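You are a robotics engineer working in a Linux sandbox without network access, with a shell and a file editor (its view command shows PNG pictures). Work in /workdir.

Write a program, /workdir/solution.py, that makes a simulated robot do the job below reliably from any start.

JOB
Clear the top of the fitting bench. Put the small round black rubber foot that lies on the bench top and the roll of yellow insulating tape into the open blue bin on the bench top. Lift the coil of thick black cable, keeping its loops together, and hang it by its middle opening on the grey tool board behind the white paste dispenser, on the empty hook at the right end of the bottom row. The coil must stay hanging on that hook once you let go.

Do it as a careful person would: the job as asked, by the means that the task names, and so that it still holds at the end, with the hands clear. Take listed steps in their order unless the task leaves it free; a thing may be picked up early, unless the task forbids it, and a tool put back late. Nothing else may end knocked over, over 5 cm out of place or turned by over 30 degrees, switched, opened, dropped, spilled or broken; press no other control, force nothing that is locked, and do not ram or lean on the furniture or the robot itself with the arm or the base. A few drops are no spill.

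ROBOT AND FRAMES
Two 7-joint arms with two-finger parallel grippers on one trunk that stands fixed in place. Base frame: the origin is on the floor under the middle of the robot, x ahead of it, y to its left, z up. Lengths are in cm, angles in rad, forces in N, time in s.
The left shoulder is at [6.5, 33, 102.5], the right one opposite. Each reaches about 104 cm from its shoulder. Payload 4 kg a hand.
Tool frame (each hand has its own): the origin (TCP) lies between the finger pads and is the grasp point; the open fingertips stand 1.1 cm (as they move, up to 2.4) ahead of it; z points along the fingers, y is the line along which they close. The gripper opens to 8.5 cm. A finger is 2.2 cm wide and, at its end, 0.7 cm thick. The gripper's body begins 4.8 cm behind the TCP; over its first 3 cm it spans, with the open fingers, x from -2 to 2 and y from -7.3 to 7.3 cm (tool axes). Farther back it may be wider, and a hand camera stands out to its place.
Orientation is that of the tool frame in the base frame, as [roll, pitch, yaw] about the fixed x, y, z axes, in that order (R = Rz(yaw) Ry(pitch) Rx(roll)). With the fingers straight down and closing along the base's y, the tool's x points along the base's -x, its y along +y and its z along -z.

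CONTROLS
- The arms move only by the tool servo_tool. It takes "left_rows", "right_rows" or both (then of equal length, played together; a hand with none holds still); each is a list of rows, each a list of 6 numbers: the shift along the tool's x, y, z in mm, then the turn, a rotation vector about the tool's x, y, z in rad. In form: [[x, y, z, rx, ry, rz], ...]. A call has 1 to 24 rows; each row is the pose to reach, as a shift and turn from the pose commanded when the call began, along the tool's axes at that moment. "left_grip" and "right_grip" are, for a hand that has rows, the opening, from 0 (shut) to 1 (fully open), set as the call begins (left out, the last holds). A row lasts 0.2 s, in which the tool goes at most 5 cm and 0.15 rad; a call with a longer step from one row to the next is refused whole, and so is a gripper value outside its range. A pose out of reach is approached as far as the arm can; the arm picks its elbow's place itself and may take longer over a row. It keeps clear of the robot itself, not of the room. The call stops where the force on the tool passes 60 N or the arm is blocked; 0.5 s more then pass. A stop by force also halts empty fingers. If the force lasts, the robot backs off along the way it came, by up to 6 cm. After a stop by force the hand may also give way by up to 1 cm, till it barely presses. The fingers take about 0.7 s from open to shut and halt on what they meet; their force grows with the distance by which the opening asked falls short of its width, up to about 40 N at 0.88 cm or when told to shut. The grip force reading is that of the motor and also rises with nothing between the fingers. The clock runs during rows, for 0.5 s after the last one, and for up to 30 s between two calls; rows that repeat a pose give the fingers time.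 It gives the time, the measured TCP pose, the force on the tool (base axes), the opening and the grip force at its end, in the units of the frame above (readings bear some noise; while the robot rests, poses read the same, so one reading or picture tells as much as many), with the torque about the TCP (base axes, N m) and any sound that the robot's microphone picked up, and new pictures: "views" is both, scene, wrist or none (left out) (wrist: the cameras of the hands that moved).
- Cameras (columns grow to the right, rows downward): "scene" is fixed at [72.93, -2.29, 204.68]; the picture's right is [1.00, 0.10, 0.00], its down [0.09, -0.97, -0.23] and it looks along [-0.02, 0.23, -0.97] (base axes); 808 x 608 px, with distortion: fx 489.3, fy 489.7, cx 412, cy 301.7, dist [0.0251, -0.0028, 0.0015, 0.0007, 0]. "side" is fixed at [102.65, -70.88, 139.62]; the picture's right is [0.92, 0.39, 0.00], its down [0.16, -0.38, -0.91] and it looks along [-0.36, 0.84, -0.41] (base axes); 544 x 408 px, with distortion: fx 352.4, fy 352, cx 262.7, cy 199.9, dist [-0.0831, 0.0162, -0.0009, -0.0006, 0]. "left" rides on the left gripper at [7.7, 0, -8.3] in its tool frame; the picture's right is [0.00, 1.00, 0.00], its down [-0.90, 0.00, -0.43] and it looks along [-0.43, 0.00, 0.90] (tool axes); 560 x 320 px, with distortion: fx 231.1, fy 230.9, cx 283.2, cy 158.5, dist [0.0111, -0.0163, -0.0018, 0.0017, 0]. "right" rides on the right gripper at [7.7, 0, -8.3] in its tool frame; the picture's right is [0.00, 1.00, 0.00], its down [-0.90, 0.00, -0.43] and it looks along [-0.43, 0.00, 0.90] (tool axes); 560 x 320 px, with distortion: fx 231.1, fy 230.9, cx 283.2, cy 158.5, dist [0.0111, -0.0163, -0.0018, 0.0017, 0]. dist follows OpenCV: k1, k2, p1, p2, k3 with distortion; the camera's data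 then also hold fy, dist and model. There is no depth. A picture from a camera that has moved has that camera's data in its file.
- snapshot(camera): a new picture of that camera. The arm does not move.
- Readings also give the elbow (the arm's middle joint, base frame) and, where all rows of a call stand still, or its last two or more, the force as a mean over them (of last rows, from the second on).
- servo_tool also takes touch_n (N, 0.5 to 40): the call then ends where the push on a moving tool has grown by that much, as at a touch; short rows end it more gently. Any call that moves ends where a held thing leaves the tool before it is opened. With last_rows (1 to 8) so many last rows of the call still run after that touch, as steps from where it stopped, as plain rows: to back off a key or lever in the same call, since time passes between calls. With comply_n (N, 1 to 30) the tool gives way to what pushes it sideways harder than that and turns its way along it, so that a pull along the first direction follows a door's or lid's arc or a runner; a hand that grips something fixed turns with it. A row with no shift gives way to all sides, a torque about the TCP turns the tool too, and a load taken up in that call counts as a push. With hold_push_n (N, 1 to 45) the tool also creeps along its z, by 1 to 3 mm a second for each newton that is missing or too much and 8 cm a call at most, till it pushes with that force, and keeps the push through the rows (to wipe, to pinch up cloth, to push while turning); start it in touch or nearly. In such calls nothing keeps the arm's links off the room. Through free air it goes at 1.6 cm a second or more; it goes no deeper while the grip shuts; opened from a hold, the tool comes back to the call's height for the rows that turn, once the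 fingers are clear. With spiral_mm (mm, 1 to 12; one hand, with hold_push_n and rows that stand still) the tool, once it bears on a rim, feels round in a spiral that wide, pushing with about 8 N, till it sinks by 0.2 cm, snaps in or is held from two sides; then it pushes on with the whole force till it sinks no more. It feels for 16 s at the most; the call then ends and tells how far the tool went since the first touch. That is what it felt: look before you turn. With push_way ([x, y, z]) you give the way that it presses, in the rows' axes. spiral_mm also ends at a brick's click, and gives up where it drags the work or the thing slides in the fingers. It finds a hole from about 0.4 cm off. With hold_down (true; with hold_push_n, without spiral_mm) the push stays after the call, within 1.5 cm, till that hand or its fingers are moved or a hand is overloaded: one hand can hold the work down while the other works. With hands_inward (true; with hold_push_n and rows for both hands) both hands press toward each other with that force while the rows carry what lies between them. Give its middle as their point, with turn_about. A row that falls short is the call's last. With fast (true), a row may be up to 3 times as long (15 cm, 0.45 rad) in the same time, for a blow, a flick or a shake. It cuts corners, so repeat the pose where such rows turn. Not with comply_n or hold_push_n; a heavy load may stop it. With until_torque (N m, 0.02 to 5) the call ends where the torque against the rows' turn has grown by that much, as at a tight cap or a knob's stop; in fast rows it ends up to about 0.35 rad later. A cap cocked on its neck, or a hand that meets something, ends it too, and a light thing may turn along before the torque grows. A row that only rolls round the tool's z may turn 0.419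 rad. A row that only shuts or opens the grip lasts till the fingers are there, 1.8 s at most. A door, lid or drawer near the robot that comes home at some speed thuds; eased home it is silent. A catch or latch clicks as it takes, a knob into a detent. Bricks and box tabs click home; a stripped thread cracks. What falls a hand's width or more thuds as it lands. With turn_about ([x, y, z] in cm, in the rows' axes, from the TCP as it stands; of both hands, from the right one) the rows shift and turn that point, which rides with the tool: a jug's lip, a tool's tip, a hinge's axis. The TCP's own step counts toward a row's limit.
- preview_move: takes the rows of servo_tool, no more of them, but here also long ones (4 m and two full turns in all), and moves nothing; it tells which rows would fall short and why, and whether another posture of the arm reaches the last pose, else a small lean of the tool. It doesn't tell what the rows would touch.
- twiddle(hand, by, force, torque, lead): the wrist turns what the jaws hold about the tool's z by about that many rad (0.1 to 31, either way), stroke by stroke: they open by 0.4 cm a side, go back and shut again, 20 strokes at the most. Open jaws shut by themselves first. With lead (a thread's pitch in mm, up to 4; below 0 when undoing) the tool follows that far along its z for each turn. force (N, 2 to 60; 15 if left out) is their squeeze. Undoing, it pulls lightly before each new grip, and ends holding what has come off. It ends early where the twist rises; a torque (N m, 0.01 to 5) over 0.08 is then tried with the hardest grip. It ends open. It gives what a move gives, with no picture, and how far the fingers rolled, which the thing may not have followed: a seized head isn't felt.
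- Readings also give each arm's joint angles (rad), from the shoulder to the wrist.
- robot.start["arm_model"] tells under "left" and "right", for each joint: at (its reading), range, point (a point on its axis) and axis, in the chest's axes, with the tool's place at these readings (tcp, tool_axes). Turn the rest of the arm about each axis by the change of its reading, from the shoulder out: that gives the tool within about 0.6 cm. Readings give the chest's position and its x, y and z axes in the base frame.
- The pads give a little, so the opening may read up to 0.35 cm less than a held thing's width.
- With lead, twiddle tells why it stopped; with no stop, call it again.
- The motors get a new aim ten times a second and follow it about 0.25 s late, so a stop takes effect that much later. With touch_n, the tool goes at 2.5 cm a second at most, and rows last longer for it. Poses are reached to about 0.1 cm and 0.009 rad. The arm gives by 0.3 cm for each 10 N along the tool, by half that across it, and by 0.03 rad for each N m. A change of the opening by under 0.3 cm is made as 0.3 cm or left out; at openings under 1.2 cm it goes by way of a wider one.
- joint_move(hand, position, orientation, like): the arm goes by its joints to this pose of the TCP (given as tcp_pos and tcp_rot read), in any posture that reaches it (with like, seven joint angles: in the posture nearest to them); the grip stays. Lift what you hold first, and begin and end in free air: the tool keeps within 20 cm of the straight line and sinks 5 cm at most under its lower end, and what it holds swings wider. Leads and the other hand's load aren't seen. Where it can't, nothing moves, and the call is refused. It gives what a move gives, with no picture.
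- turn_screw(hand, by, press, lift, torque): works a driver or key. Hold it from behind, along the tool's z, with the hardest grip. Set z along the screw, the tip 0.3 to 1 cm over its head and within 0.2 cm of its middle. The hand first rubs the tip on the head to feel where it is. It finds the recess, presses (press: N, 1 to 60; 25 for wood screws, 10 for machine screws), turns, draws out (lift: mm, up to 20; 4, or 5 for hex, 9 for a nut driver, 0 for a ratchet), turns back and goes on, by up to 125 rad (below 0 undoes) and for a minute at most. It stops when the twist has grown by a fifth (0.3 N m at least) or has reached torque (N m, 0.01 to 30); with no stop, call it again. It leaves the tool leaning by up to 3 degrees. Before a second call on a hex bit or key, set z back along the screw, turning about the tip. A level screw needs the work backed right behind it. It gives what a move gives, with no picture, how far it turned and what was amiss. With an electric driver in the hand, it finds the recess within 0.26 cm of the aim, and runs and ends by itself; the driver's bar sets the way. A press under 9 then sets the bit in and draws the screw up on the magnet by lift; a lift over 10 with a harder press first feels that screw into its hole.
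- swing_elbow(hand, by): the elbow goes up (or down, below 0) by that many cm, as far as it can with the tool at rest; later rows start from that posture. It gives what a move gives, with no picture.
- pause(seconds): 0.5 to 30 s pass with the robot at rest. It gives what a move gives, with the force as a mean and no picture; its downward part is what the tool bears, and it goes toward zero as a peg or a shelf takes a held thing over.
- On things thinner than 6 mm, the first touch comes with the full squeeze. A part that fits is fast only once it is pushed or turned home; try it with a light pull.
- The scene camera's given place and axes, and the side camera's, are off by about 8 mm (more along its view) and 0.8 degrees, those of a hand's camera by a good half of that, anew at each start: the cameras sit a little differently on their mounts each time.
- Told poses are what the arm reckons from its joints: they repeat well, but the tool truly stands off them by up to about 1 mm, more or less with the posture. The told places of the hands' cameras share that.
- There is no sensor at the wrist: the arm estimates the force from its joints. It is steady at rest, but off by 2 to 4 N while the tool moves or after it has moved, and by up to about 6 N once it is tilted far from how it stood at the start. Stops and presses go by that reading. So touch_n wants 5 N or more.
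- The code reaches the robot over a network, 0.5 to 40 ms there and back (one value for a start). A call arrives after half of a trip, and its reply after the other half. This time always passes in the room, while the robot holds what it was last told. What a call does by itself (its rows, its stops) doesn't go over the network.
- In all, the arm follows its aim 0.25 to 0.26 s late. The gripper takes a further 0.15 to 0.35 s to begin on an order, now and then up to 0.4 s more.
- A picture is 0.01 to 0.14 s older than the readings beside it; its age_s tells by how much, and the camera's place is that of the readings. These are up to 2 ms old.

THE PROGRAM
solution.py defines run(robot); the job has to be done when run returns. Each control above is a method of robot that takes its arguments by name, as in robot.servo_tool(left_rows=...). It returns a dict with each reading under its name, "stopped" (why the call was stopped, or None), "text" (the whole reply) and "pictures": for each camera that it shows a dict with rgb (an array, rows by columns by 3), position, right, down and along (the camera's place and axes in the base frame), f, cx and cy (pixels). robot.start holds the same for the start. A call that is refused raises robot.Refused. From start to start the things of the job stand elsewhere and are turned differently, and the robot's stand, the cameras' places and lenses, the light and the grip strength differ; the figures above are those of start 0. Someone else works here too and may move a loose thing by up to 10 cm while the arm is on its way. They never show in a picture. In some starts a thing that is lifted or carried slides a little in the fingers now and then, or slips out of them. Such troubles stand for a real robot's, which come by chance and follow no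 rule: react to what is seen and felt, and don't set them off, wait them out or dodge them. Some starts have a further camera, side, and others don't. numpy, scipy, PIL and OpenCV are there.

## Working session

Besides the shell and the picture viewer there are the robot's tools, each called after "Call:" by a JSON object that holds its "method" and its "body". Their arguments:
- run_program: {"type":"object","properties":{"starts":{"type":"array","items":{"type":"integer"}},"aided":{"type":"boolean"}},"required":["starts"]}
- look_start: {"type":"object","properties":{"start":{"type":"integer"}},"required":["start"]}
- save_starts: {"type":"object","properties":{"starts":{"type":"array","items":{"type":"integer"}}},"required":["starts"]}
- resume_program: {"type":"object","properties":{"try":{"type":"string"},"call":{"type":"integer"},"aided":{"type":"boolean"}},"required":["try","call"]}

Start 0 reads:
time_s: 0.0
left_tcp_pos: [32.34, 32.66, 124.66]
left_tcp_rot: [3.142, 0.0, 3.14]
left_ft_force: [0.0, 0.0, 0.0]
left_moment: [0.0, 0.0, 0.0]
left_width: 8.51
left_grip_force: 0.2
left_joint angles: [1.48, -0.278, 1.012, 1.306, 0.255, 1.976, 2.759]
left_elbow: [5.9, 44.1, 143.11]
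right_tcp_pos: [37.27, -5.02, 124.68]
right_tcp_rot: [3.142, 0.0, 3.142]
right_ft_force: [0.0, 0.0, 0.0]
right_moment: [0.0, 0.0, 0.0]
right_width: 8.51
right_grip_force: 0.1
right_joint angles: [0.721, 0.326, -0.012, 0.808, 0.005, 2.007, 2.412]
right_elbow: [16.52, -24.48, 142.3]
chest position: [-0.0, 0.0, 102.48]
chest axes: [[1.0, -0.0002, 0.0], [0.0002, 1.0, 0.0], [0.0, 0.0, 1.0]]
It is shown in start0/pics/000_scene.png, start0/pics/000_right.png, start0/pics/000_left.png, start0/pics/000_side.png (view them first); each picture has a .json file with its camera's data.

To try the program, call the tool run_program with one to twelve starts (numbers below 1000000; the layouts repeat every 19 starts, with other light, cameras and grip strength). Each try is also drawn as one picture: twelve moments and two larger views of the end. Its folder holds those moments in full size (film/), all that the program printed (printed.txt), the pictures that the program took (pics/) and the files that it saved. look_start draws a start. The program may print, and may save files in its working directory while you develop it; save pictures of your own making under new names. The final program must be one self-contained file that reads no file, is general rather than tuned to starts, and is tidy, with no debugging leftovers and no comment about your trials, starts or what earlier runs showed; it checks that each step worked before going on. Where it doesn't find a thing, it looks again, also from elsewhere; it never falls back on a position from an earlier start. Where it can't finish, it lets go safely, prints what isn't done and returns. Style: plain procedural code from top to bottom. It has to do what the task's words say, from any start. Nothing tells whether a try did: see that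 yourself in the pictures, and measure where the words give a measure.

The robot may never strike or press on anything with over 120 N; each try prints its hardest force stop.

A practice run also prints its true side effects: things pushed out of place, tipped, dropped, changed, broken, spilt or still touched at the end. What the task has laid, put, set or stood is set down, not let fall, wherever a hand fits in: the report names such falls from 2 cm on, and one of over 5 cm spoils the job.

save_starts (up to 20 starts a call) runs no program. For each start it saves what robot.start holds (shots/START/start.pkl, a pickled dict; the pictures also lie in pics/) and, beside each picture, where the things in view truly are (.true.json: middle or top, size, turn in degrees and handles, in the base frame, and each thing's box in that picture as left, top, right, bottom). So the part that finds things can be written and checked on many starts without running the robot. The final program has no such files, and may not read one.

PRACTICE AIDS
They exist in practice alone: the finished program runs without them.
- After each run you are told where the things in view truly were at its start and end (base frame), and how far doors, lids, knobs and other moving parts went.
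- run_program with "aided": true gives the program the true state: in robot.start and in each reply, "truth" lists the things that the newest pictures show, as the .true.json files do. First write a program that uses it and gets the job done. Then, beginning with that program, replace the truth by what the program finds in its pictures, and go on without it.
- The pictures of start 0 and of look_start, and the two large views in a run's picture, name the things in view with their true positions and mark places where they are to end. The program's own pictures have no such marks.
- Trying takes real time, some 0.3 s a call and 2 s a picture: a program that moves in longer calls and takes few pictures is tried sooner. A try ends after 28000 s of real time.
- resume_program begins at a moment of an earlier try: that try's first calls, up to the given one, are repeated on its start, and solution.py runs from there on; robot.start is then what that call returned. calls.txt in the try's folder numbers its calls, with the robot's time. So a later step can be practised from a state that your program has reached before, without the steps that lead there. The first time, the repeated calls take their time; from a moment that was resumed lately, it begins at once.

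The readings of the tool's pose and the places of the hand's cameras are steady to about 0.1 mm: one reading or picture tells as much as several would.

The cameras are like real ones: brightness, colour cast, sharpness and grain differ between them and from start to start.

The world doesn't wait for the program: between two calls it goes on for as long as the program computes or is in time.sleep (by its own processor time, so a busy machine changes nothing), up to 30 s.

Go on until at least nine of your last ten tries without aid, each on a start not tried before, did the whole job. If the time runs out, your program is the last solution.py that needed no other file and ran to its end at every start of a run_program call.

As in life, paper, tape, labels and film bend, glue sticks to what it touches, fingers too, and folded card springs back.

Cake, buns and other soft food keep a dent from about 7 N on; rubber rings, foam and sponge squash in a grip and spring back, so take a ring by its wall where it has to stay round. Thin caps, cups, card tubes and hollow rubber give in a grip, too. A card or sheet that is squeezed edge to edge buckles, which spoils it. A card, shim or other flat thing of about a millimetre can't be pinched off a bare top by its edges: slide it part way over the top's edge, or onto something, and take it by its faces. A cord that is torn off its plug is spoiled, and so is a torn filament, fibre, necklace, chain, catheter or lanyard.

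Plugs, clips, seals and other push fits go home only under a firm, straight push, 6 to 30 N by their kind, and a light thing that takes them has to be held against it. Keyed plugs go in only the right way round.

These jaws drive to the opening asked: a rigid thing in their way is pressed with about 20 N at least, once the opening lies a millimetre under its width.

```bash
cd /workdir; ls -laR . | head -50; cat start0/pics/*.json | head -150; nproc; free -g; python3 -V
```

```text
.:
total 16
drwxr-xr-x  4 agent agent 4096 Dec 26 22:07 .
drwxr-xr-x 22 root  root  4096 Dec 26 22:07 ..
drwxr-xr-x  2 agent agent 4096 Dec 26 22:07 pics
drwxr-xr-x  3 agent agent 4096 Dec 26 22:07 start0

./pics:
total 8
drwxr-xr-x 2 agent agent 4096 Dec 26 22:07 .
drwxr-xr-x 4 agent agent 4096 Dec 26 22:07 ..

./start0:
total 12
drwxr-xr-x 3 agent agent 4096 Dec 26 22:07 .
drwxr-xr-x 4 agent agent 4096 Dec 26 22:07 ..
drwxr-xr-x 2 agent agent 4096 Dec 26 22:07 pics

./start0/pics:
total 1584
drwxr-xr-x 2 agent agent   4096 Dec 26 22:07 .
drwxr-xr-x 3 agent agent   4096 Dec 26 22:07 ..
-rw-r--r-- 1 agent agent    274 Jan  1  1970 000_left.json
-rw-r--r-- 1 agent agent 266431 Jan  1  1970 000_left.png
-rw-r--r-- 1 agent agent    273 Jan  1  1970 000_right.json
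-rw-r--r-- 1 agent agent 281711 Jan  1  1970 000_right.png
-rw-r--r-- 1 agent agent    273 Jan  1  1970 000_scene.json
-rw-r--r-- 1 agent agent 665087 Jan  1  1970 000_scene.png
-rw-r--r-- 1 agent agent    275 Jan  1  1970 000_side.json
-rw-r--r-- 1 agent agent 374189 Jan  1  1970 000_side.png
{"position": [24.61, 32.66, 132.96], "right": [0.0008, 1.0, -0.0013], "down": [0.9021, -0.0001, 0.4315], "along": [0.4315, -0.0014, -0.9021], "f": 231.1, "cx": 283.2, "cy": 158.5, "fy": 230.9, "dist": [0.0111, -0.0163, -0.0018, 0.0017, 0], "model": "radial", "age_s": 0.036}{"position": [29.57, -4.98, 133.07], "right": [0.0002, 1.0, -0.0007], "down": [0.9016, 0.0001, 0.4325], "along": [0.4325, -0.0007, -0.9016], "f": 231.1, "cx": 283.2, "cy": 158.5, "fy": 230.9, "dist": [0.0111, -0.0163, -0.0018, 0.0017, 0], "model": "radial", "age_s": 0.049}{"position": [72.93, -2.29, 204.68], "right": [0.9954, 0.0953, 0.0], "down": [0.0929, -0.9694, -0.2274], "along": [-0.0217, 0.2263, -0.9738], "f": 489.3, "cx": 412.0, "cy": 301.7, "fy": 489.7, "dist": [0.0251, -0.0028, 0.0015, 0.0007, 0], "model": "radial", "age_s": 0.025}{"position": [102.65, -70.88, 139.62], "right": [0.9187, 0.3949, 0.0], "down": [0.1639, -0.3813, -0.9098], "along": [-0.3593, 0.8359, -0.415], "f": 352.4, "cx": 262.7, "cy": 199.9, "fy": 352.0, "dist": [-0.0831, 0.0162, -0.0009, -0.0006, 0], "model": "radial", "age_s": 0.03}2
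               total        used        free      shared  buff/cache   available
Mem:               3           0           3           0           0           3
Swap:              0           0           0
Python 3.13.15
```

View /workdir/start0/pics/000_scene.png

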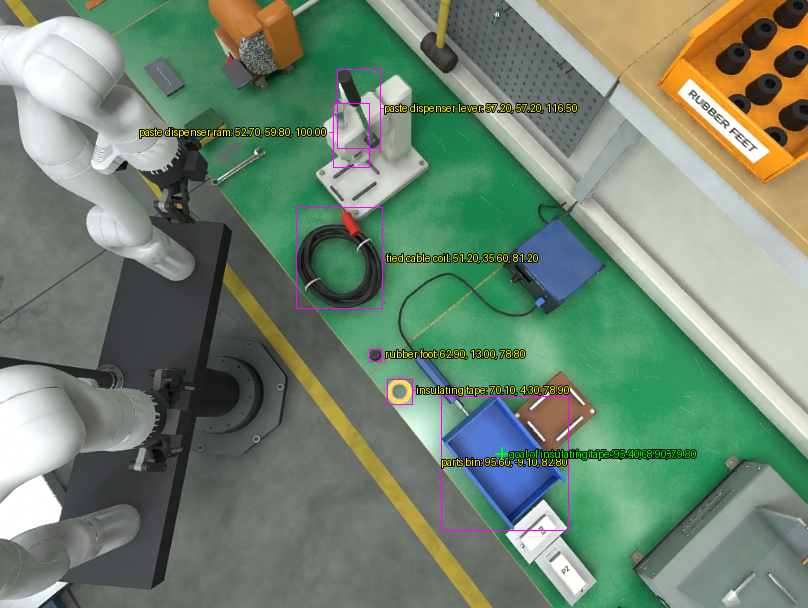

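View /workdir/start0/pics/000_right.png

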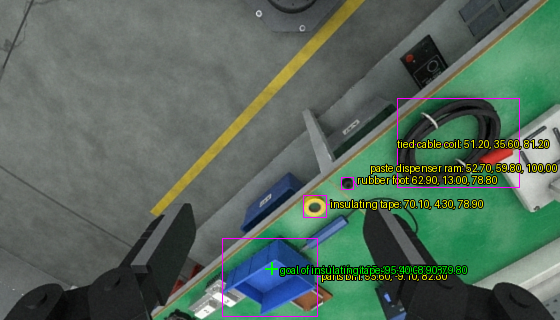

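View /workdir/start0/pics/000_left.png

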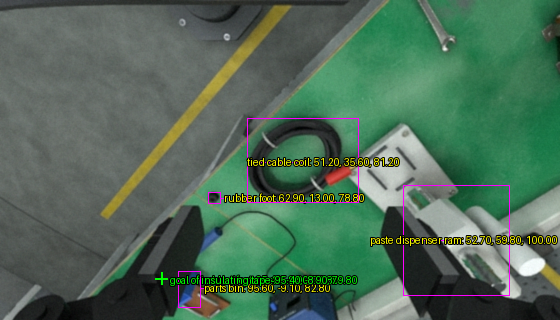

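View /workdir/start0/pics/000_side.png

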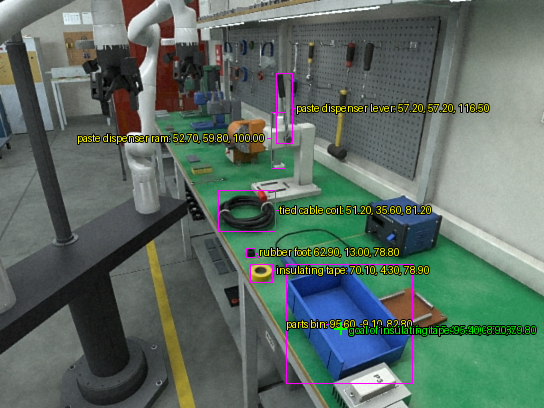

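Call:
{"method": "save_starts", "body": {"starts": [0,1,2,3,4,5,6,7,8,9,10,11,12,13,14,15,16,17,18,19]}}

```text
shots/0: start.pkl, pics/000_scene.true.json, pics/000_right.true.json, pics/000_left.true.json, pics/000_side.true.json
shots/1: start.pkl, pics/000_scene.true.json, pics/000_right.true.json, pics/000_left.true.json, pics/000_side.true.json
shots/2: start.pkl, pics/000_scene.true.json, pics/000_right.true.json, pics/000_left.true.json, pics/000_side.true.json
shots/3: start.pkl, pics/000_scene.true.json, pics/000_right.true.json, pics/000_left.true.json, pics/000_side.true.json
shots/4: start.pkl, pics/000_scene.true.json, pics/000_right.true.json, pics/000_left.true.json, pics/000_side.true.json
shots/5: start.pkl, pics/000_scene.true.json, pics/000_right.true.json, pics/000_left.true.json, pics/000_side.true.json
shots/6: start.pkl, pics/000_scene.true.json, pics/000_right.true.json, pics/000_left.true.json, pics/000_side.true.json
shots/7: start.pkl, pics/000_scene.true.json, pics/000_right.true.json, pics/000_left.true.json, pics/000_side.true.json
shots/8: start.pkl, pics/000_scene.true.json, pics/000_right.true.json, pics/000_left.true.json, pics/000_side.true.json
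shots/9: start.pkl, pics/000_scene.true.json, pics/000_right.true.json, pics/000_left.true.json, pics/000_side.true.json
shots/10: start.pkl, pics/000_scene.true.json, pics/000_right.true.json, pics/000_left.true.json, pics/000_side.true.json
shots/11: start.pkl, pics/000_scene.true.json, pics/000_right.true.json, pics/000_left.true.json, pics/000_side.true.json
shots/12: start.pkl, pics/000_scene.true.json, pics/000_right.true.json, pics/000_left.true.json, pics/000_side.true.json
shots/13: start.pkl, pics/000_scene.true.json, pics/000_right.true.json, pics/000_left.true.json, pics/000_side.true.json
shots/14: start.pkl, pics/000_scene.true.json, pics/000_right.true.json, pics/000_left.true.json, pics/000_side.true.json
shots/15: start.pkl, pics/000_scene.true.json, pics/000_right.true.json, pics/000_left.true.json, pics/000_side.true.json
shots/16: start.pkl, pics/000_scene.true.json, pics/000_right.true.json, pics/000_left.true.json, pics/000_side.true.json
shots/17: start.pkl, pics/000_scene.true.json, pics/000_right.true.json, pics/000_left.true.json, pics/000_side.true.json
shots/18: start.pkl, pics/000_scene.true.json, pics/000_right.true.json, pics/000_left.true.json, pics/000_side.true.json
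shots/19: start.pkl, pics/000_scene.true.json, pics/000_right.true.json, pics/000_left.true.json, pics/000_side.true.json
```

Call:
{"method": "look_start", "body": {"start": 1}}

```text
time_s: 0.0
left_tcp_pos: [26.91, 37.32, 124.65]
left_tcp_rot: [3.142, 0.0, 3.141]
left_ft_force: [0.0, 0.0, 0.0]
left_moment: [0.0, 0.0, 0.0]
left_width: 8.51
left_grip_force: 0.0
left_joint angles: [-1.353, -0.274, -0.693, 1.356, -0.19, 1.991, -2.543]
left_elbow: [2.8, 21.59, 142.9]
right_tcp_pos: [37.36, -33.52, 112.92]
right_tcp_rot: [3.138, 0.0, 3.14]
right_ft_force: [0.0, 0.0, 0.0]
right_moment: [0.0, 0.0, 0.0]
right_width: 8.51
right_grip_force: 0.1
right_joint angles: [2.007, -0.7, 1.075, 1.618, 0.627, 1.843, 2.279]
right_elbow: [18.11, -56.8, 135.01]
chest position: [0.0, 0.01, 102.46]
chest axes: [[1.0, 0.0, 0.0], [0.0, 1.0, 0.0], [0.0, 0.0, 1.0]]
pictures: runs/002_start1/pics/000_scene.png, runs/002_start1/pics/000_right.png, runs/002_start1/pics/000_left.png, runs/002_start1/pics/000_side.png
```

```bash
cd /workdir; ls shots/0 shots/0/pics; cat shots/0/pics/000_scene.true.json; echo; cat shots/0/pics/000_side.true.json; echo; python3 -c "
import pickle
d=pickle.load(open('shots/0/start.pkl','rb'))
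for k,v in d.items():
    if k=='pictures':
        for c,p in v.items(): print(c,{a:(b if a!='rgb' else b.shape) for a,b in p.items()})
    else: print(k,repr(v))
"; pip list 2>/dev/null
```

```text
shots/0:
pics
start.pkl

shots/0/pics:
000_left.json
000_left.png
000_left.true.json
000_right.json
000_right.png
000_right.true.json
000_scene.json
000_scene.png
000_scene.true.json
000_side.json
000_side.png
000_side.true.json
{"time_s": 0.0, "things": [{"name": "rubber foot", "centre": [62.9, 13.0, 78.8], "size": [3.2, 3.2, 1.6], "yaw": 26.0, "tilt": 0, "foot_top_z": [78.0, 79.6], "box": [369, 349, 381, 361]}, {"name": "parts bin", "centre": [95.6, -9.1, 82.8], "size": [16.0, 24.0, 7.5], "yaw": 45.0, "tilt": 5, "foot_top_z": [78.0, 87.6], "box": [441, 396, 568, 530]}, {"name": "insulating tape", "centre": [70.1, 4.3, 78.9], "size": [6.2, 6.2, 1.9], "yaw": 135.0, "tilt": 0, "foot_top_z": [78.0, 79.9], "box": [387, 379, 412, 404]}, {"name": "tied cable coil", "centre": [51.2, 35.6, 81.2], "size": [24.2, 21.1, 6.4], "yaw": 135.0, "tilt": 0, "foot_top_z": [78.0, 84.4], "box": [296, 207, 382, 308]}, {"name": "bottom right middle tool board hook", "top": [98.2, 70.7, 117.7], "size": [0.6, 2.5], "yaw": -45.0}, {"name": "paste dispenser lever", "centre": [57.2, 57.2, 116.5], "handles": [[56.3, 56.3, 124.4]], "moves": "turns", "axis": [0.71, -0.71, 0.0], "pivot": [58.7, 58.7, 103.3], "now": -0.0, "shut_open": [0.0, 70.0], "box": [337, 69, 380, 148]}, {"name": "paste dispenser ram", "centre": [52.7, 59.8, 100.0], "moves": "slides", "axis": [0.0, 0.0, -1.0], "now": -0.0, "shut_open": [0.0, 6.0], "box": [333, 103, 369, 167]}]}
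{"time_s": 0.0, "things": [{"name": "rubber foot", "centre": [62.9, 13.0, 78.8], "size": [3.2, 3.2, 1.6], "yaw": 26.0, "tilt": 0, "foot_top_z": [78.0, 79.6], "box": [246, 248, 255, 257]}, {"name": "parts bin", "centre": [95.6, -9.1, 82.8], "size": [16.0, 24.0, 7.5], "yaw": 45.0, "tilt": 5, "foot_top_z": [78.0, 87.6], "box": [286, 264, 412, 383]}, {"name": "insulating tape", "centre": [70.1, 4.3, 78.9], "size": [6.2, 6.2, 1.9], "yaw": 135.0, "tilt": 0, "foot_top_z": [78.0, 79.9], "box": [250, 264, 272, 282]}, {"name": "tied cable coil", "centre": [51.2, 35.6, 81.2], "size": [24.2, 21.1, 6.4], "yaw": 135.0, "tilt": 0, "foot_top_z": [78.0, 84.4], "box": [218, 190, 275, 231]}, {"name": "bottom right middle tool board hook", "top": [98.2, 70.7, 117.7], "size": [0.6, 2.5], "yaw": -45.0}, {"name": "paste dispenser lever", "centre": [57.2, 57.2, 116.5], "handles": [[56.3, 56.3, 124.4]], "moves": "turns", "axis": [0.71, -0.71, 0.0], "pivot": [58.7, 58.7, 103.3], "now": -0.0, "shut_open": [0.0, 70.0], "box": [276, 73, 292, 143]}, {"name": "paste dispenser ram", "centre": [52.7, 59.8, 100.0], "moves": "slides", "axis": [0.0, 0.0, -1.0], "now": -0.0, "shut_open": [0.0, 6.0], "box": [271, 112, 285, 168]}]}
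stopped None
text 'time_s: 0.0\nleft_tcp_pos: [32.34, 32.66, 124.66]\nleft_tcp_rot: [3.142, 0.0, 3.14]\nleft_ft_force: [0.0, 0.0, 0.0]\nleft_moment: [0.0, 0.0, 0.0]\nleft_width: 8.51\nleft_grip_force: 0.2\nleft_joint angles: [1.48, -0.278, 1.012, 1.306, 0.255, 1.976, 2.759]\nleft_elbow: [5.9, 44.1, 143.11]\nright_tcp_pos: [37.27, -5.02, 124.68]\nright_tcp_rot: [3.142, 0.0, 3.142]\nright_ft_force: [0.0, 0.0, 0.0]\nright_moment: [0.0, 0.0, 0.0]\nright_width: 8.51\nright_grip_force: 0.1\nright_joint angles: [0.721, 0.326, -0.012, 0.808, 0.005, 2.007, 2.412]\nright_elbow: [16.52, -24.48, 142.3]\nchest position: [-0.0, 0.0, 102.48]\nchest axes: [[1.0, -0.0002, 0.0], [0.0002, 1.0, 0.0], [0.0, 0.0, 1.0]]'
time_s 0.0
left_tcp_pos [32.34, 32.66, 124.66]
left_tcp_rot [3.142, 0.0, 3.14]
left_ft_force [0.0, 0.0, 0.0]
left_moment [0.0, 0.0, 0.0]
left_width 8.51
left_grip_force 0.2
left_joint angles [1.48, -0.278, 1.012, 1.306, 0.255, 1.976, 2.759]
left_elbow [5.9, 44.1, 143.11]
right_tcp_pos [37.27, -5.02, 124.68]
right_tcp_rot [3.142, 0.0, 3.142]
right_ft_force [0.0, 0.0, 0.0]
right_moment [0.0, 0.0, 0.0]
right_width 8.51
right_grip_force 0.1
right_joint angles [0.721, 0.326, -0.012, 0.808, 0.005, 2.007, 2.412]
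right_elbow [16.52, -24.48, 142.3]
chest position [-0.0, 0.0, 102.48]
chest axes [[1.0, -0.0002, 0.0], [0.0002, 1.0, 0.0], [0.0, 0.0, 1.0]]
scene {'position': array([ 72.93,  -2.29, 204.68]), 'right': array([0.9954, 0.0953, 0.    ]), 'down': array([ 0.0929, -0.9694, -0.2274]), 'along': array([-0.0217,  0.2263, -0.9738]), 'f': 489.3, 'cx': 412.0, 'cy': 301.7, 'fy': 489.7, 'dist': array([ 0.0251, -0.0028,  0.0015,  0.0007,  0.    ]), 'model': 'radial', 'age_s': 0.025, 'rgb': (608, 808, 3)}
right {'position': array([ 29.57,  -4.98, 133.07]), 'right': array([ 2.e-04,  1.e+00, -7.e-04]), 'down': array([9.016e-01, 1.000e-04, 4.325e-01]), 'along': array([ 4.325e-01, -7.000e-04, -9.016e-01]), 'f': 231.1, 'cx': 283.2, 'cy': 158.5, 'fy': 230.9, 'dist': array([ 0.0111, -0.0163, -0.0018,  0.0017,  0.    ]), 'model': 'radial', 'age_s': 0.049, 'rgb': (320, 560, 3)}
left {'position': array([ 24.61,  32.66, 132.96]), 'right': array([ 8.0e-04,  1.0e+00, -1.3e-03]), 'down': array([ 9.021e-01, -1.000e-04,  4.315e-01]), 'along': array([ 0.4315, -0.0014, -0.9021]), 'f': 231.1, 'cx': 283.2, 'cy': 158.5, 'fy': 230.9, 'dist': array([ 0.0111, -0.0163, -0.0018,  0.0017,  0.    ]), 'model': 'radial', 'age_s': 0.036, 'rgb': (320, 560, 3)}
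side {'position': array([102.65, -70.88, 139.62]), 'right': array([0.9187, 0.3949, 0.    ]), 'down': array([ 0.1639, -0.3813, -0.9098]), 'along': array([-0.3593,  0.8359, -0.415 ]), 'f': 352.4, 'cx': 262.7, 'cy': 199.9, 'fy': 352.0, 'dist': array([-0.0831,  0.0162, -0.0009, -0.0006,  0.    ]), 'model': 'radial', 'age_s': 0.03, 'rgb': (408, 544, 3)}
arm_model {'left': {'at': [1.48074, -0.27803, 1.01247, 1.30463, 0.25552, 1.97536, 2.75902], 'range': [[-3.05433, 3.05433], [-2.19911, 2.19911], [-3.05433, 3.05433], [0.03491, 2.53073], [-3.05433, 3.05433], [-2.04204, 2.04204], [-3.05433, 3.05433]], 'point': [[6.0, 33.0, -12.84], [6.54, 33.05, 0.0], [6.65, 38.86, 20.23], [5.84, 44.06, 40.61], [23.32, 36.34, 48.95], [32.35, 32.68, 53.12], [32.33, 32.66, 36.37]], 'axis': [[0.0, 0.0, -1.0], [0.9959, 0.09, 0.0], [-0.0247, 0.2734, 0.9616], [0.4542, 0.8599, -0.2328], [0.8527, -0.344, 0.3932], [0.3743, 0.9273, -0.0005], [-0.0006, -0.0003, -1.0]], 'slides': [False, False, False, False, False, False, False], 'tcp': [32.33, 32.66, 22.17], 'tool_axes': [[-1.0, 0.001, 0.0006], [0.001, 1.0, -0.0003], [-0.0006, -0.0003, -1.0]]}, 'right': {'at': [0.71995, 0.32603, -0.01274, 0.80826, 0.00506, 2.00695, 2.41135], 'range': [[-3.05433, 3.05433], [-2.19911, 2.19911], [-3.05433, 3.05433], [0.03491, 2.53073], [-3.05433, 3.05433], [-2.04204, 2.04204], [-3.05433, 3.05433]], 'point': [[6.0, -33.0, -12.84], [6.35, -33.4, 0.0], [11.84, -29.44, 19.93], [16.48, -24.52, 39.86], [30.13, -11.45, 48.68], [37.27, -5.03, 53.16], [37.27, -5.02, 36.41]], 'axis': [[0.0, 0.0, 1.0], [-0.6594, 0.7518, 0.0], [-0.2408, -0.2112, -0.9473], [-0.6685, 0.7437, 0.0041], [-0.6751, -0.6045, -0.4228], [-0.6669, 0.7452, -0.0005], [-0.0006, 0.0001, 1.0]], 'slides': [False, False, False, False, False, False, False], 'tcp': [37.27, -5.02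, 22.21], 'tool_axes': [[-1.0, 0.0003, -0.0006], [0.0003, 1.0, -0.0001], [0.0006, -0.0001, -1.0]]}}
```

View /workdir/runs/002_start1/pics/000_scene.png

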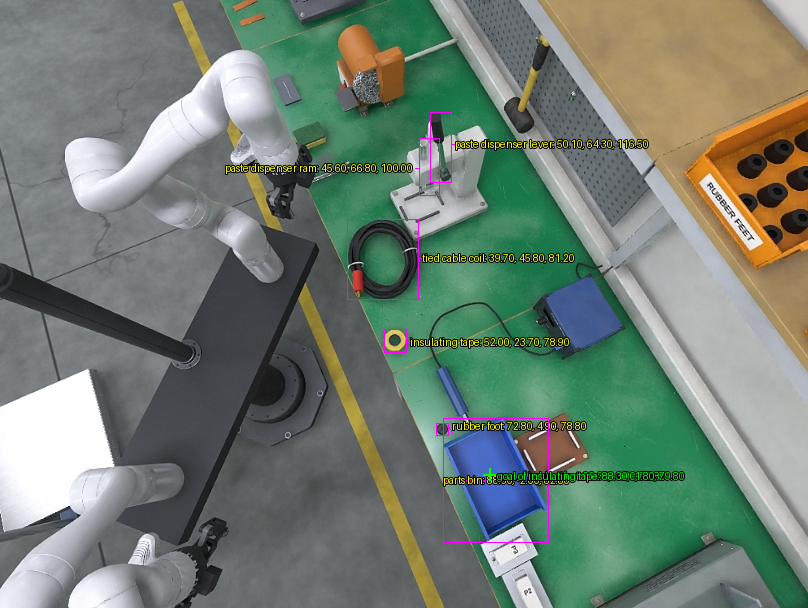

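View /workdir/runs/002_start1/pics/000_side.png

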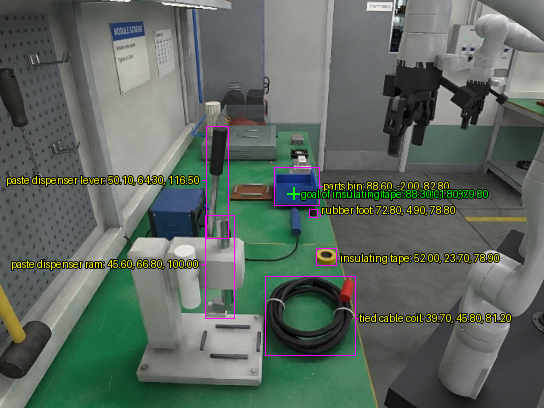

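```bash
cd /workdir; cat > tab.py <<'E'
import pickle,json,glob,numpy as np,sys
for s in range(20):
    d=pickle.load(open(f'shots/{s}/start.pkl','rb'))
    th={}
    for f in glob.glob(f'shots/{s}/pics/*.true.json'):
        for t in json.load(open(f))['things']: th[t['name']]=t
    print('---',s,'L',d['left_tcp_pos'],'R',d['right_tcp_pos'], list(d['pictures']))
    print('   Lq',d['left_joint angles'],'Rq',d['right_joint angles'])
    p=d['pictures']['scene']; print('   scene',p['position'],p['along'],p['f'],p['rgb'].shape, 'hand f',d['pictures']['left']['f'],d['pictures']['left']['rgb'].shape)
    for n,t in th.items():
        if 'ram' in n: continue
        print('    ',n,t.get('centre',t.get('top')),t.get('size'),t.get('yaw'),t.get('tilt'),t.get('axis',''))
E
python3 tab.py
```

```text
--- 0 L [32.34, 32.66, 124.66] R [37.27, -5.02, 124.68] ['scene', 'right', 'left', 'side']
   Lq [1.48, -0.278, 1.012, 1.306, 0.255, 1.976, 2.759] Rq [0.721, 0.326, -0.012, 0.808, 0.005, 2.007, 2.412]
   scene [ 72.93  -2.29 204.68] [-0.0217  0.2263 -0.9738] 489.3 (608, 808, 3) hand f 231.1 (320, 560, 3)
     rubber foot [62.9, 13.0, 78.8] [3.2, 3.2, 1.6] 26.0 0 
     parts bin [95.6, -9.1, 82.8] [16.0, 24.0, 7.5] 45.0 5 
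     insulating tape [70.1, 4.3, 78.9] [6.2, 6.2, 1.9] 135.0 0 
     tied cable coil [51.2, 35.6, 81.2] [24.2, 21.1, 6.4] 135.0 0 
     bottom right middle tool board hook [98.2, 70.7, 117.7] [0.6, 2.5] -45.0 None 
     paste dispenser lever [57.2, 57.2, 116.5] None None None [0.71, -0.71, 0.0]
--- 1 L [26.91, 37.32, 124.65] R [37.36, -33.52, 112.92] ['scene', 'right', 'left', 'side']
   Lq [-1.353, -0.274, -0.693, 1.356, -0.19, 1.991, -2.543] Rq [2.007, -0.7, 1.075, 1.618, 0.627, 1.843, 2.279]
   scene [ 66.7   -2.07 212.59] [-0.1004  0.275  -0.9562] 469.7 (608, 808, 3) hand f 231.1 (320, 560, 3)
     rubber foot [72.8, 4.9, 78.8] [3.2, 3.2, 1.6] -70.0 0 
     parts bin [88.6, -2.0, 82.8] [16.0, 24.0, 7.5] 45.0 5 
     insulating tape [52.0, 23.7, 78.9] [6.2, 6.2, 1.9] 45.0 0 
     tied cable coil [39.7, 45.8, 81.2] [24.2, 21.1, 6.4] -55.0 0 
     bottom right middle tool board hook [91.1, 77.8, 117.7] [0.6, 2.5] -45.0 None 
     paste dispenser lever [50.1, 64.3, 116.5] None None None [0.71, -0.71, 0.0]
--- 2 L [30.43, 34.53, 124.64] R [37.35, -33.51, 112.93] ['scene', 'right', 'left', 'side']
   Lq [-1.086, -0.154, -0.773, 1.299, -0.115, 1.951, -2.868] Rq [1.391, 0.365, 1.937, 1.621, -0.34, 1.651, -2.601]
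   scene [ 45.51  15.14 214.87] [ 0.188   0.0997 -0.9771] 566.4 (608, 808, 3) hand f 231.1 (320, 560, 3)
     rubber foot [64.1, 8.2, 78.8] [3.2, 3.2, 1.6] 151.0 0 
     parts bin [88.6, -2.0, 82.8] [16.0, 24.0, 7.5] 45.0 5 
     insulating tape [58.5, 22.3, 78.9] [6.2, 6.2, 1.9] -13.0 0 
     tied cable coil [43.2, 40.3, 81.2] [24.2, 21.1, 6.4] 43.0 0 
     bottom right middle tool board hook [91.1, 77.8, 117.7] [0.6, 2.5] -45.0 None 
     paste dispenser lever [50.1, 64.3, 116.5] None None None [0.71, -0.71, 0.0]
--- 3 L [26.38, 37.65, 124.69] R [37.59, -1.15, 124.61] ['scene', 'right', 'left', 'side']
   Lq [-0.998, -0.227, -0.496, 1.367, -0.115, 1.972, -2.677] Rq [0.784, 0.414, -0.007, 0.675, 0.002, 2.051, 2.353]
   scene [ 46.81  19.72 202.3 ] [ 0.2099  0.0792 -0.9745] 541.6 (608, 808, 3) hand f 231.1 (320, 560, 3)
     rubber foot [61.9, 11.5, 78.8] [3.2, 3.2, 1.6] -33.0 0 
     parts bin [88.6, -2.0, 82.8] [16.0, 24.0, 7.5] 45.0 5 
     insulating tape [57.7, 18.2, 78.9] [6.2, 6.2, 1.9] 86.0 0 
     tied cable coil [46.3, 41.2, 81.2] [24.2, 21.1, 6.4] -129.0 0 
     bottom right middle tool board hook [91.2, 77.8, 117.7] [0.6, 2.5] -45.0 None 
     paste dispenser lever [50.1, 64.3, 116.5] None None None [0.71, -0.71, 0.0]
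--- 4 L [28.13, 36.4, 124.63] R [37.62, -0.88, 124.59] ['scene', 'right', 'left', 'side']
   Lq [-1.403, -0.265, -0.78, 1.337, -0.204, 1.99, -2.583] Rq [0.787, 0.417, -0.007, 0.67, 0.003, 2.047, 2.349]
   scene [ 66.11  22.79 206.29] [ 0.024   0.023  -0.9994] 596.8 (608, 808, 3) hand f 231.1 (320, 560, 3)
     rubber foot [60.5, 13.1, 78.8] [3.2, 3.2, 1.6] 49.0 0 
     parts bin [88.6, -2.0, 82.8] [16.0, 24.0, 7.5] 45.0 5 
     insulating tape [55.7, 19.6, 78.9] [6.2, 6.2, 1.9] 171.0 0 
     tied cable coil [50.1, 43.3, 81.2] [24.2, 21.1, 6.4] 127.0 0 
     bottom right middle tool board hook [91.2, 77.8, 117.7] [0.6, 2.5] -45.0 None 
     paste dispenser lever [50.1, 64.3, 116.5] None None None [0.71, -0.71, 0.0]
--- 5 L [30.07, 34.82, 124.7] R [37.4, -33.47, 112.92] ['scene', 'right', 'left', 'side']
   Lq [1.295, -0.312, 0.862, 1.344, 0.26, 1.99, 2.791] Rq [2.011, -0.702, 1.079, 1.614, 0.625, 1.843, 2.283]
   scene [ 38.26  20.38 212.99] [ 0.1977  0.0572 -0.9786] 556.6 (608, 808, 3) hand f 231.1 (320, 560, 3)
     rubber foot [57.8, 19.3, 78.8] [3.2, 3.2, 1.6] -123.0 0 
     parts bin [88.6, -2.0, 82.8] [16.0, 24.0, 7.5] 45.0 5 
     insulating tape [50.4, 24.8, 78.9] [6.2, 6.2, 1.9] -42.0 0 
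     tied cable coil [44.1, 42.7, 81.2] [24.2, 21.1, 6.4] 135.0 0 
     bottom right middle tool board hook [91.1, 77.8, 117.7] [0.6, 2.5] -45.0 None 
     paste dispenser lever [50.1, 64.3, 116.5] None None None [0.71, -0.71, 0.0]
--- 6 L [27.15, 37.08, 124.66] R [37.34, -33.49, 112.91] ['scene', 'right', 'left', 'side']
   Lq [-1.18, -0.237, -0.632, 1.354, -0.152, 1.976, -2.641] Rq [1.391, 0.365, 1.936, 1.623, -0.34, 1.651, -2.601]
   scene [ 63.17   6.54 216.88] [-0.0566  0.1971 -0.9788] 563.6 (608, 808, 3) hand f 231.1 (320, 560, 3)
     rubber foot [56.4, 16.1, 78.8] [3.2, 3.2, 1.6] -93.0 0 
     parts bin [85.0, 1.6, 82.8] [16.0, 24.0, 7.5] 45.0 5 
     insulating tape [50.3, 29.2, 78.9] [6.2, 6.2, 1.9] 50.0 0 
     tied cable coil [59.1, 56.9, 81.2] [24.2, 21.1, 6.4] -140.0 0 
     bottom right middle tool board hook [87.6, 81.3, 117.7] [0.6, 2.5] -45.0 None 
     paste dispenser lever [46.6, 67.8, 116.5] None None None [0.71, -0.71, 0.0]
--- 7 L [32.31, 32.74, 124.68] R [37.31, -33.58, 112.87] ['scene', 'right', 'left', 'side']
   Lq [0.712, -0.113, 0.59, 1.297, 0.068, 1.936, 3.04] Rq [1.389, 0.367, 1.937, 1.623, -0.34, 1.651, -2.601]
   scene [ 47.28   3.62 213.11] [ 0.2416  0.2012 -0.9493] 573.8 (608, 808, 3) hand f 231.1 (320, 560, 3)
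     rubber foot [67.2, 4.1, 78.8] [3.2, 3.2, 1.6] 46.0 0 
     parts bin [92.1, -5.5, 82.8] [16.0, 24.0, 7.5] 45.0 5 
     insulating tape [63.9, 14.4, 78.9] [6.2, 6.2, 1.9] 45.0 0 
     tied cable coil [42.8, 39.4, 81.2] [24.2, 21.1, 6.4] 43.0 0 
     bottom right middle tool board hook [94.7, 74.2, 117.7] [0.6, 2.5] -45.0 None 
     paste dispenser lever [53.7, 60.7, 116.5] None None None [0.71, -0.71, 0.0]
--- 8 L [28.33, 36.2, 124.66] R [37.38, -33.58, 112.9] ['scene', 'right', 'left', 'side']
   Lq [-0.937, -0.183, -0.559, 1.337, -0.103, 1.96, -2.793] Rq [2.007, -0.698, 1.075, 1.62, 0.628, 1.841, 2.283]
   scene [ 50.27   1.13 212.75] [ 0.1522  0.2972 -0.9426] 553.3 (608, 808, 3) hand f 231.1 (320, 560, 3)
     rubber foot [65.4, 7.4, 78.8] [3.2, 3.2, 1.6] -113.0 0 
     parts bin [88.6, -2.0, 82.8] [16.0, 24.0, 7.5] 45.0 5 
     insulating tape [54.0, 23.3, 78.9] [6.2, 6.2, 1.9] 126.0 0 
     tied cable coil [43.0, 43.9, 81.2] [24.2, 21.1, 6.4] 107.0 0 
     bottom right middle tool board hook [91.1, 77.8, 117.7] [0.6, 2.5] -45.0 None 
     paste dispenser lever [50.1, 64.3, 116.5] None None None [0.71, -0.71, 0.0]
--- 9 L [31.63, 33.32, 124.64] R [37.42, -33.59, 112.86] ['scene', 'right', 'left', 'side']
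   Lq [-1.044, -0.115, -0.834, 1.276, -0.093, 1.944, -2.962] Rq [2.007, -0.7, 1.077, 1.62, 0.63, 1.841, 2.285]
   scene [ 62.39 -16.96 208.59] [-0.0395  0.3787 -0.9247] 549.4 (608, 808, 3) hand f 231.1 (320, 560, 3)
     rubber foot [68.3, 4.4, 78.8] [3.2, 3.2, 1.6] -51.0 0 
     parts bin [88.6, -2.0, 82.8] [16.0, 24.0, 7.5] 45.0 5 
     insulating tape [54.0, 23.1, 78.9] [6.2, 6.2, 1.9] -31.0 0 
     tied cable coil [42.6, 43.7, 81.2] [24.2, 21.1, 6.4] -27.0 0 
     bottom right middle tool board hook [91.1, 77.8, 117.7] [0.6, 2.5] -45.0 None 
     paste dispenser lever [50.1, 64.3, 116.5] None None None [0.71, -0.71, 0.0]
--- 10 L [26.15, 37.74, 124.64] R [37.38, -33.53, 112.91] ['scene', 'right', 'left', 'side']
   Lq [-1.176, -0.253, -0.583, 1.368, -0.148, 1.983, -2.592] Rq [1.391, 0.365, 1.937, 1.623, -0.34, 1.651, -2.601]
   scene [ 43.61   6.57 213.85] [ 0.2371  0.1692 -0.9566] 556.7 (608, 808, 3) hand f 231.1 (320, 560, 3)
     rubber foot [48.6, 23.0, 78.8] [3.2, 3.2, 1.6] -57.0 0 
     parts bin [88.6, -2.0, 82.8] [16.0, 24.0, 7.5] 45.0 5 
     insulating tape [63.9, 12.2, 78.9] [6.2, 6.2, 1.9] -128.0 0 
     tied cable coil [56.9, 48.6, 81.2] [24.2, 21.1, 6.4] -137.0 0 
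     bottom right middle tool board hook [91.1, 77.8, 117.7] [0.6, 2.5] -45.0 None 
     paste dispenser lever [50.1, 64.3, 116.5] None None None [0.71, -0.71, 0.0]
--- 11 L [29.18, 35.43, 124.68] R [37.42, -33.58, 112.96] ['scene', 'right', 'left', 'side']
   Lq [-1.271, -0.218, -0.794, 1.319, -0.166, 1.97, -2.716] Rq [1.391, 0.363, 1.936, 1.621, -0.34, 1.649, -2.601]
   scene [ 43.97  14.84 214.23] [ 0.2117  0.1042 -0.9718] 594.9 (608, 808, 3) hand f 231.1 (320, 560, 3)
     rubber foot [62.4, 11.7, 78.8] [3.2, 3.2, 1.6] 32.0 0 
     parts bin [88.6, -2.0, 82.8] [16.0, 24.0, 7.5] 45.0 5 
     insulating tape [59.0, 22.3, 78.9] [6.2, 6.2, 1.9] 136.0 0 
     tied cable coil [44.1, 42.7, 81.2] [24.2, 21.1, 6.4] 135.0 0 
     bottom right middle tool board hook [91.1, 77.8, 117.7] [0.6, 2.5] -45.0 None 
     paste dispenser lever [50.1, 64.3, 116.5] None None None [0.71, -0.71, 0.0]
--- 12 L [29.57, 35.25, 124.65] R [37.62, -1.0, 124.55] ['scene', 'right', 'left', 'side']
   Lq [-1.398, -0.239, -0.866, 1.312, -0.197, 1.979, -2.676] Rq [0.785, 0.417, -0.007, 0.672, 0.003, 2.049, 2.351]
   scene [ 57.75  -0.21 201.26] [ 0.0894  0.3051 -0.9481] 482.9 (608, 808, 3) hand f 231.1 (320, 560, 3)
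     rubber foot [57.4, 25.4, 78.8] [3.2, 3.2, 1.6] 145.0 0 
     parts bin [92.1, -5.5, 82.8] [16.0, 24.0, 7.5] 45.0 5 
     insulating tape [69.7, 4.4, 78.9] [6.2, 6.2, 1.9] 58.0 0 
     tied cable coil [47.6, 39.1, 81.2] [24.2, 21.1, 6.4] 135.0 0 
     bottom right middle tool board hook [94.7, 74.2, 117.7] [0.6, 2.5] -45.0 None 
     paste dispenser lever [53.7, 60.7, 116.5] None None None [0.71, -0.71, 0.0]
--- 13 L [26.24, 37.7, 124.65] R [37.34, -33.54, 112.93] ['scene', 'right', 'left', 'side']
   Lq [-0.789, -0.211, -0.365, 1.372, -0.08, 1.965, -2.742] Rq [1.391, 0.365, 1.937, 1.621, -0.34, 1.651, -2.601]
   scene [ 61.53 -11.07 212.26] [-0.0241  0.3401 -0.9401] 554.5 (608, 808, 3) hand f 231.1 (320, 560, 3)
     rubber foot [67.0, 8.3, 78.8] [3.2, 3.2, 1.6] 111.0 0 
     parts bin [88.6, -2.0, 82.8] [16.0, 24.0, 7.5] 45.0 5 
     insulating tape [52.0, 23.7, 78.9] [6.2, 6.2, 1.9] 45.0 0 
     tied cable coil [46.7, 42.9, 81.2] [24.2, 21.1, 6.4] -42.0 0 
     bottom right middle tool board hook [91.1, 77.8, 117.7] [0.6, 2.5] -45.0 None 
     paste dispenser lever [50.1, 64.3, 116.5] None None None [0.71, -0.71, 0.0]
--- 14 L [29.8, 22.97, 124.67] R [37.57, -0.74, 124.56] ['scene', 'right', 'left', 'side']
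   Lq [0.777, -0.099, 0.323, 1.3, 0.033, 1.936, 2.698] Rq [0.791, 0.421, -0.007, 0.667, 0.003, 2.049, 2.346]
   scene [ 51.52  21.78 202.9 ] [ 0.1078  0.0406 -0.9933] 437.1 (608, 808, 3) hand f 231.1 (320, 560, 3)
     rubber foot [73.8, -1.8, 78.8] [3.2, 3.2, 1.6] 97.0 0 
     parts bin [95.6, -9.1, 82.8] [16.0, 24.0, 7.5] 45.0 5 
     insulating tape [61.5, 19.0, 78.9] [6.2, 6.2, 1.9] 101.0 0 
     tied cable coil [51.2, 35.6, 81.2] [24.2, 21.1, 6.4] 135.0 0 
     bottom right middle tool board hook [98.2, 70.7, 117.7] [0.6, 2.5] -45.0 None 
     paste dispenser lever [57.2, 57.2, 116.5] None None None [0.71, -0.71, 0.0]
--- 15 L [30.27, 34.65, 124.7] R [37.39, -33.61, 112.9] ['scene', 'right', 'left', 'side']
   Lq [-1.628, -0.305, -0.958, 1.297, -0.279, 2.011, -2.569] Rq [2.007, -0.7, 1.077, 1.618, 0.628, 1.843, 2.281]
   scene [ 68.93 -21.61 208.2 ] [-0.082   0.4079 -0.9093] 530.8 (608, 808, 3) hand f 231.1 (320, 560, 3)
     rubber foot [69.9, 8.1, 78.8] [3.2, 3.2, 1.6] 106.0 0 
     parts bin [88.6, -2.0, 82.8] [16.0, 24.0, 7.5] 45.0 5 
     insulating tape [52.0, 23.7, 78.9] [6.2, 6.2, 1.9] 45.0 0 
     tied cable coil [44.1, 42.7, 81.2] [24.2, 21.1, 6.4] 135.0 0 
     bottom right middle tool board hook [91.1, 77.8, 117.7] [0.6, 2.5] -45.0 None 
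     paste dispenser lever [50.1, 64.3, 116.5] None None None [0.71, -0.71, 0.0]
--- 16 L [29.3, 35.49, 124.68] R [37.36, -33.51, 112.92] ['scene', 'right', 'left', 'side']
   Lq [-0.92, -0.164, -0.593, 1.323, -0.101, 1.951, -2.848] Rq [2.007, -0.698, 1.075, 1.618, 0.627, 1.841, 2.286]
   scene [ 48.53 -13.57 210.6 ] [ 0.1668  0.4111 -0.8962] 594.3 (608, 808, 3) hand f 231.1 (320, 560, 3)
     rubber foot [54.9, 17.8, 78.8] [3.2, 3.2, 1.6] 31.0 0 
     parts bin [85.0, 1.6, 82.8] [16.0, 24.0, 7.5] 45.0 5 
     insulating tape [52.3, 28.8, 78.9] [6.2, 6.2, 1.9] 67.0 0 
     tied cable coil [54.7, 53.7, 81.2] [24.2, 21.1, 6.4] 47.0 0 
     bottom right middle tool board hook [87.6, 81.3, 117.7] [0.6, 2.5] -45.0 None 
     paste dispenser lever [46.6, 67.8, 116.5] None None None [0.71, -0.71, 0.0]
--- 17 L [31.23, 33.75, 126.91] R [37.43, -33.63, 112.9] ['scene', 'right', 'left', 'side']
   Lq [1.26, -0.216, 0.932, 1.23, 0.195, 2.033, 2.89] Rq [2.007, -0.698, 1.077, 1.618, 0.63, 1.843, 2.29]
   scene [ 48.96   5.82 214.51] [ 0.2159  0.1968 -0.9564] 565.6 (608, 808, 3) hand f 231.1 (320, 560, 3)
     rubber foot [62.3, 14.1, 78.8] [3.2, 3.2, 1.6] 127.0 0 
     parts bin [88.6, -2.0, 82.8] [16.0, 24.0, 7.5] 45.0 5 
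     insulating tape [50.5, 22.8, 78.9] [6.2, 6.2, 1.9] -43.0 0 
     tied cable coil [44.9, 41.4, 81.2] [24.2, 21.1, 6.4] -47.0 0 
     bottom right middle tool board hook [91.1, 77.8, 117.7] [0.6, 2.5] -45.0 None 
     paste dispenser lever [50.1, 64.3, 116.5] None None None [0.71, -0.71, 0.0]
--- 18 L [31.55, 33.45, 124.62] R [37.39, -33.56, 112.92] ['scene', 'right', 'left', 'side']
   Lq [1.709, -0.429, 0.962, 1.318, 0.391, 2.051, 2.536] Rq [2.007, -0.698, 1.075, 1.618, 0.628, 1.843, 2.281]
   scene [ 32.91  -1.53 209.04] [ 0.3382  0.236  -0.911 ] 605.5 (608, 808, 3) hand f 231.1 (320, 560, 3)
     rubber foot [60.3, 14.8, 78.8] [3.2, 3.2, 1.6] 60.0 0 
     parts bin [88.6, -2.0, 82.8] [16.0, 24.0, 7.5] 45.0 5 
     insulating tape [52.0, 23.7, 78.9] [6.2, 6.2, 1.9] 45.0 0 
     tied cable coil [44.3, 43.0, 81.2] [24.2, 21.1, 6.4] 40.0 0 
     bottom right middle tool board hook [91.1, 77.8, 117.7] [0.6, 2.5] -45.0 None 
     paste dispenser lever [50.1, 64.3, 116.5] None None None [0.71, -0.71, 0.0]
--- 19 L [33.46, 31.55, 124.69] R [49.88, -33.51, 112.96] ['scene', 'right', 'left', 'side']
   Lq [0.531, -0.063, 0.436, 1.267, 0.028, 1.932, 3.056] Rq [0.682, 0.435, 1.162, 1.258, -0.401, 1.689, -2.749]
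   scene [ 77.24 -18.56 206.62] [-0.1032  0.3544 -0.9294] 474.2 (608, 808, 3) hand f 231.1 (320, 560, 3)
     rubber foot [62.9, 13.0, 78.8] [3.2, 3.2, 1.6] 26.0 0 
     parts bin [95.6, -9.0, 82.8] [16.0, 24.0, 7.5] 45.0 5 
     insulating tape [70.1, 4.3, 78.9] [6.2, 6.2, 1.9] 135.0 0 
     tied cable coil [51.1, 35.6, 81.2] [24.2, 21.1, 6.4] 135.0 0 
     bottom right middle tool board hook [98.2, 70.7, 117.7] [0.6, 2.5] -45.0 None 
     paste dispenser lever [57.2, 57.2, 116.5] None None None [0.71, -0.71, 0.0]
```

```bash
cd /workdir; mkdir -p v; cat > sheet.py <<'E'
import pickle,numpy as np,cv2
for k in range(0,20,6):
    ims=[]
    for s in range(k,min(k+6,20)):
        d=pickle.load(open(f'shots/{s}/start.pkl','rb'))
        im=cv2.resize(d['pictures']['scene']['rgb'],(660,497),interpolation=cv2.INTER_AREA)
        cv2.putText(im,str(s),(10,30),0,1,(255,0,0),2)
        ims.append(im)
    while len(ims)<6: ims.append(ims[0]*0)
    cv2.imwrite(f'v/sheet{k}.jpg',np.vstack([np.hstack(ims[:3]),np.hstack(ims[3:])])[...,::-1])
E
python3 sheet.py
```

```text
(no output)
```

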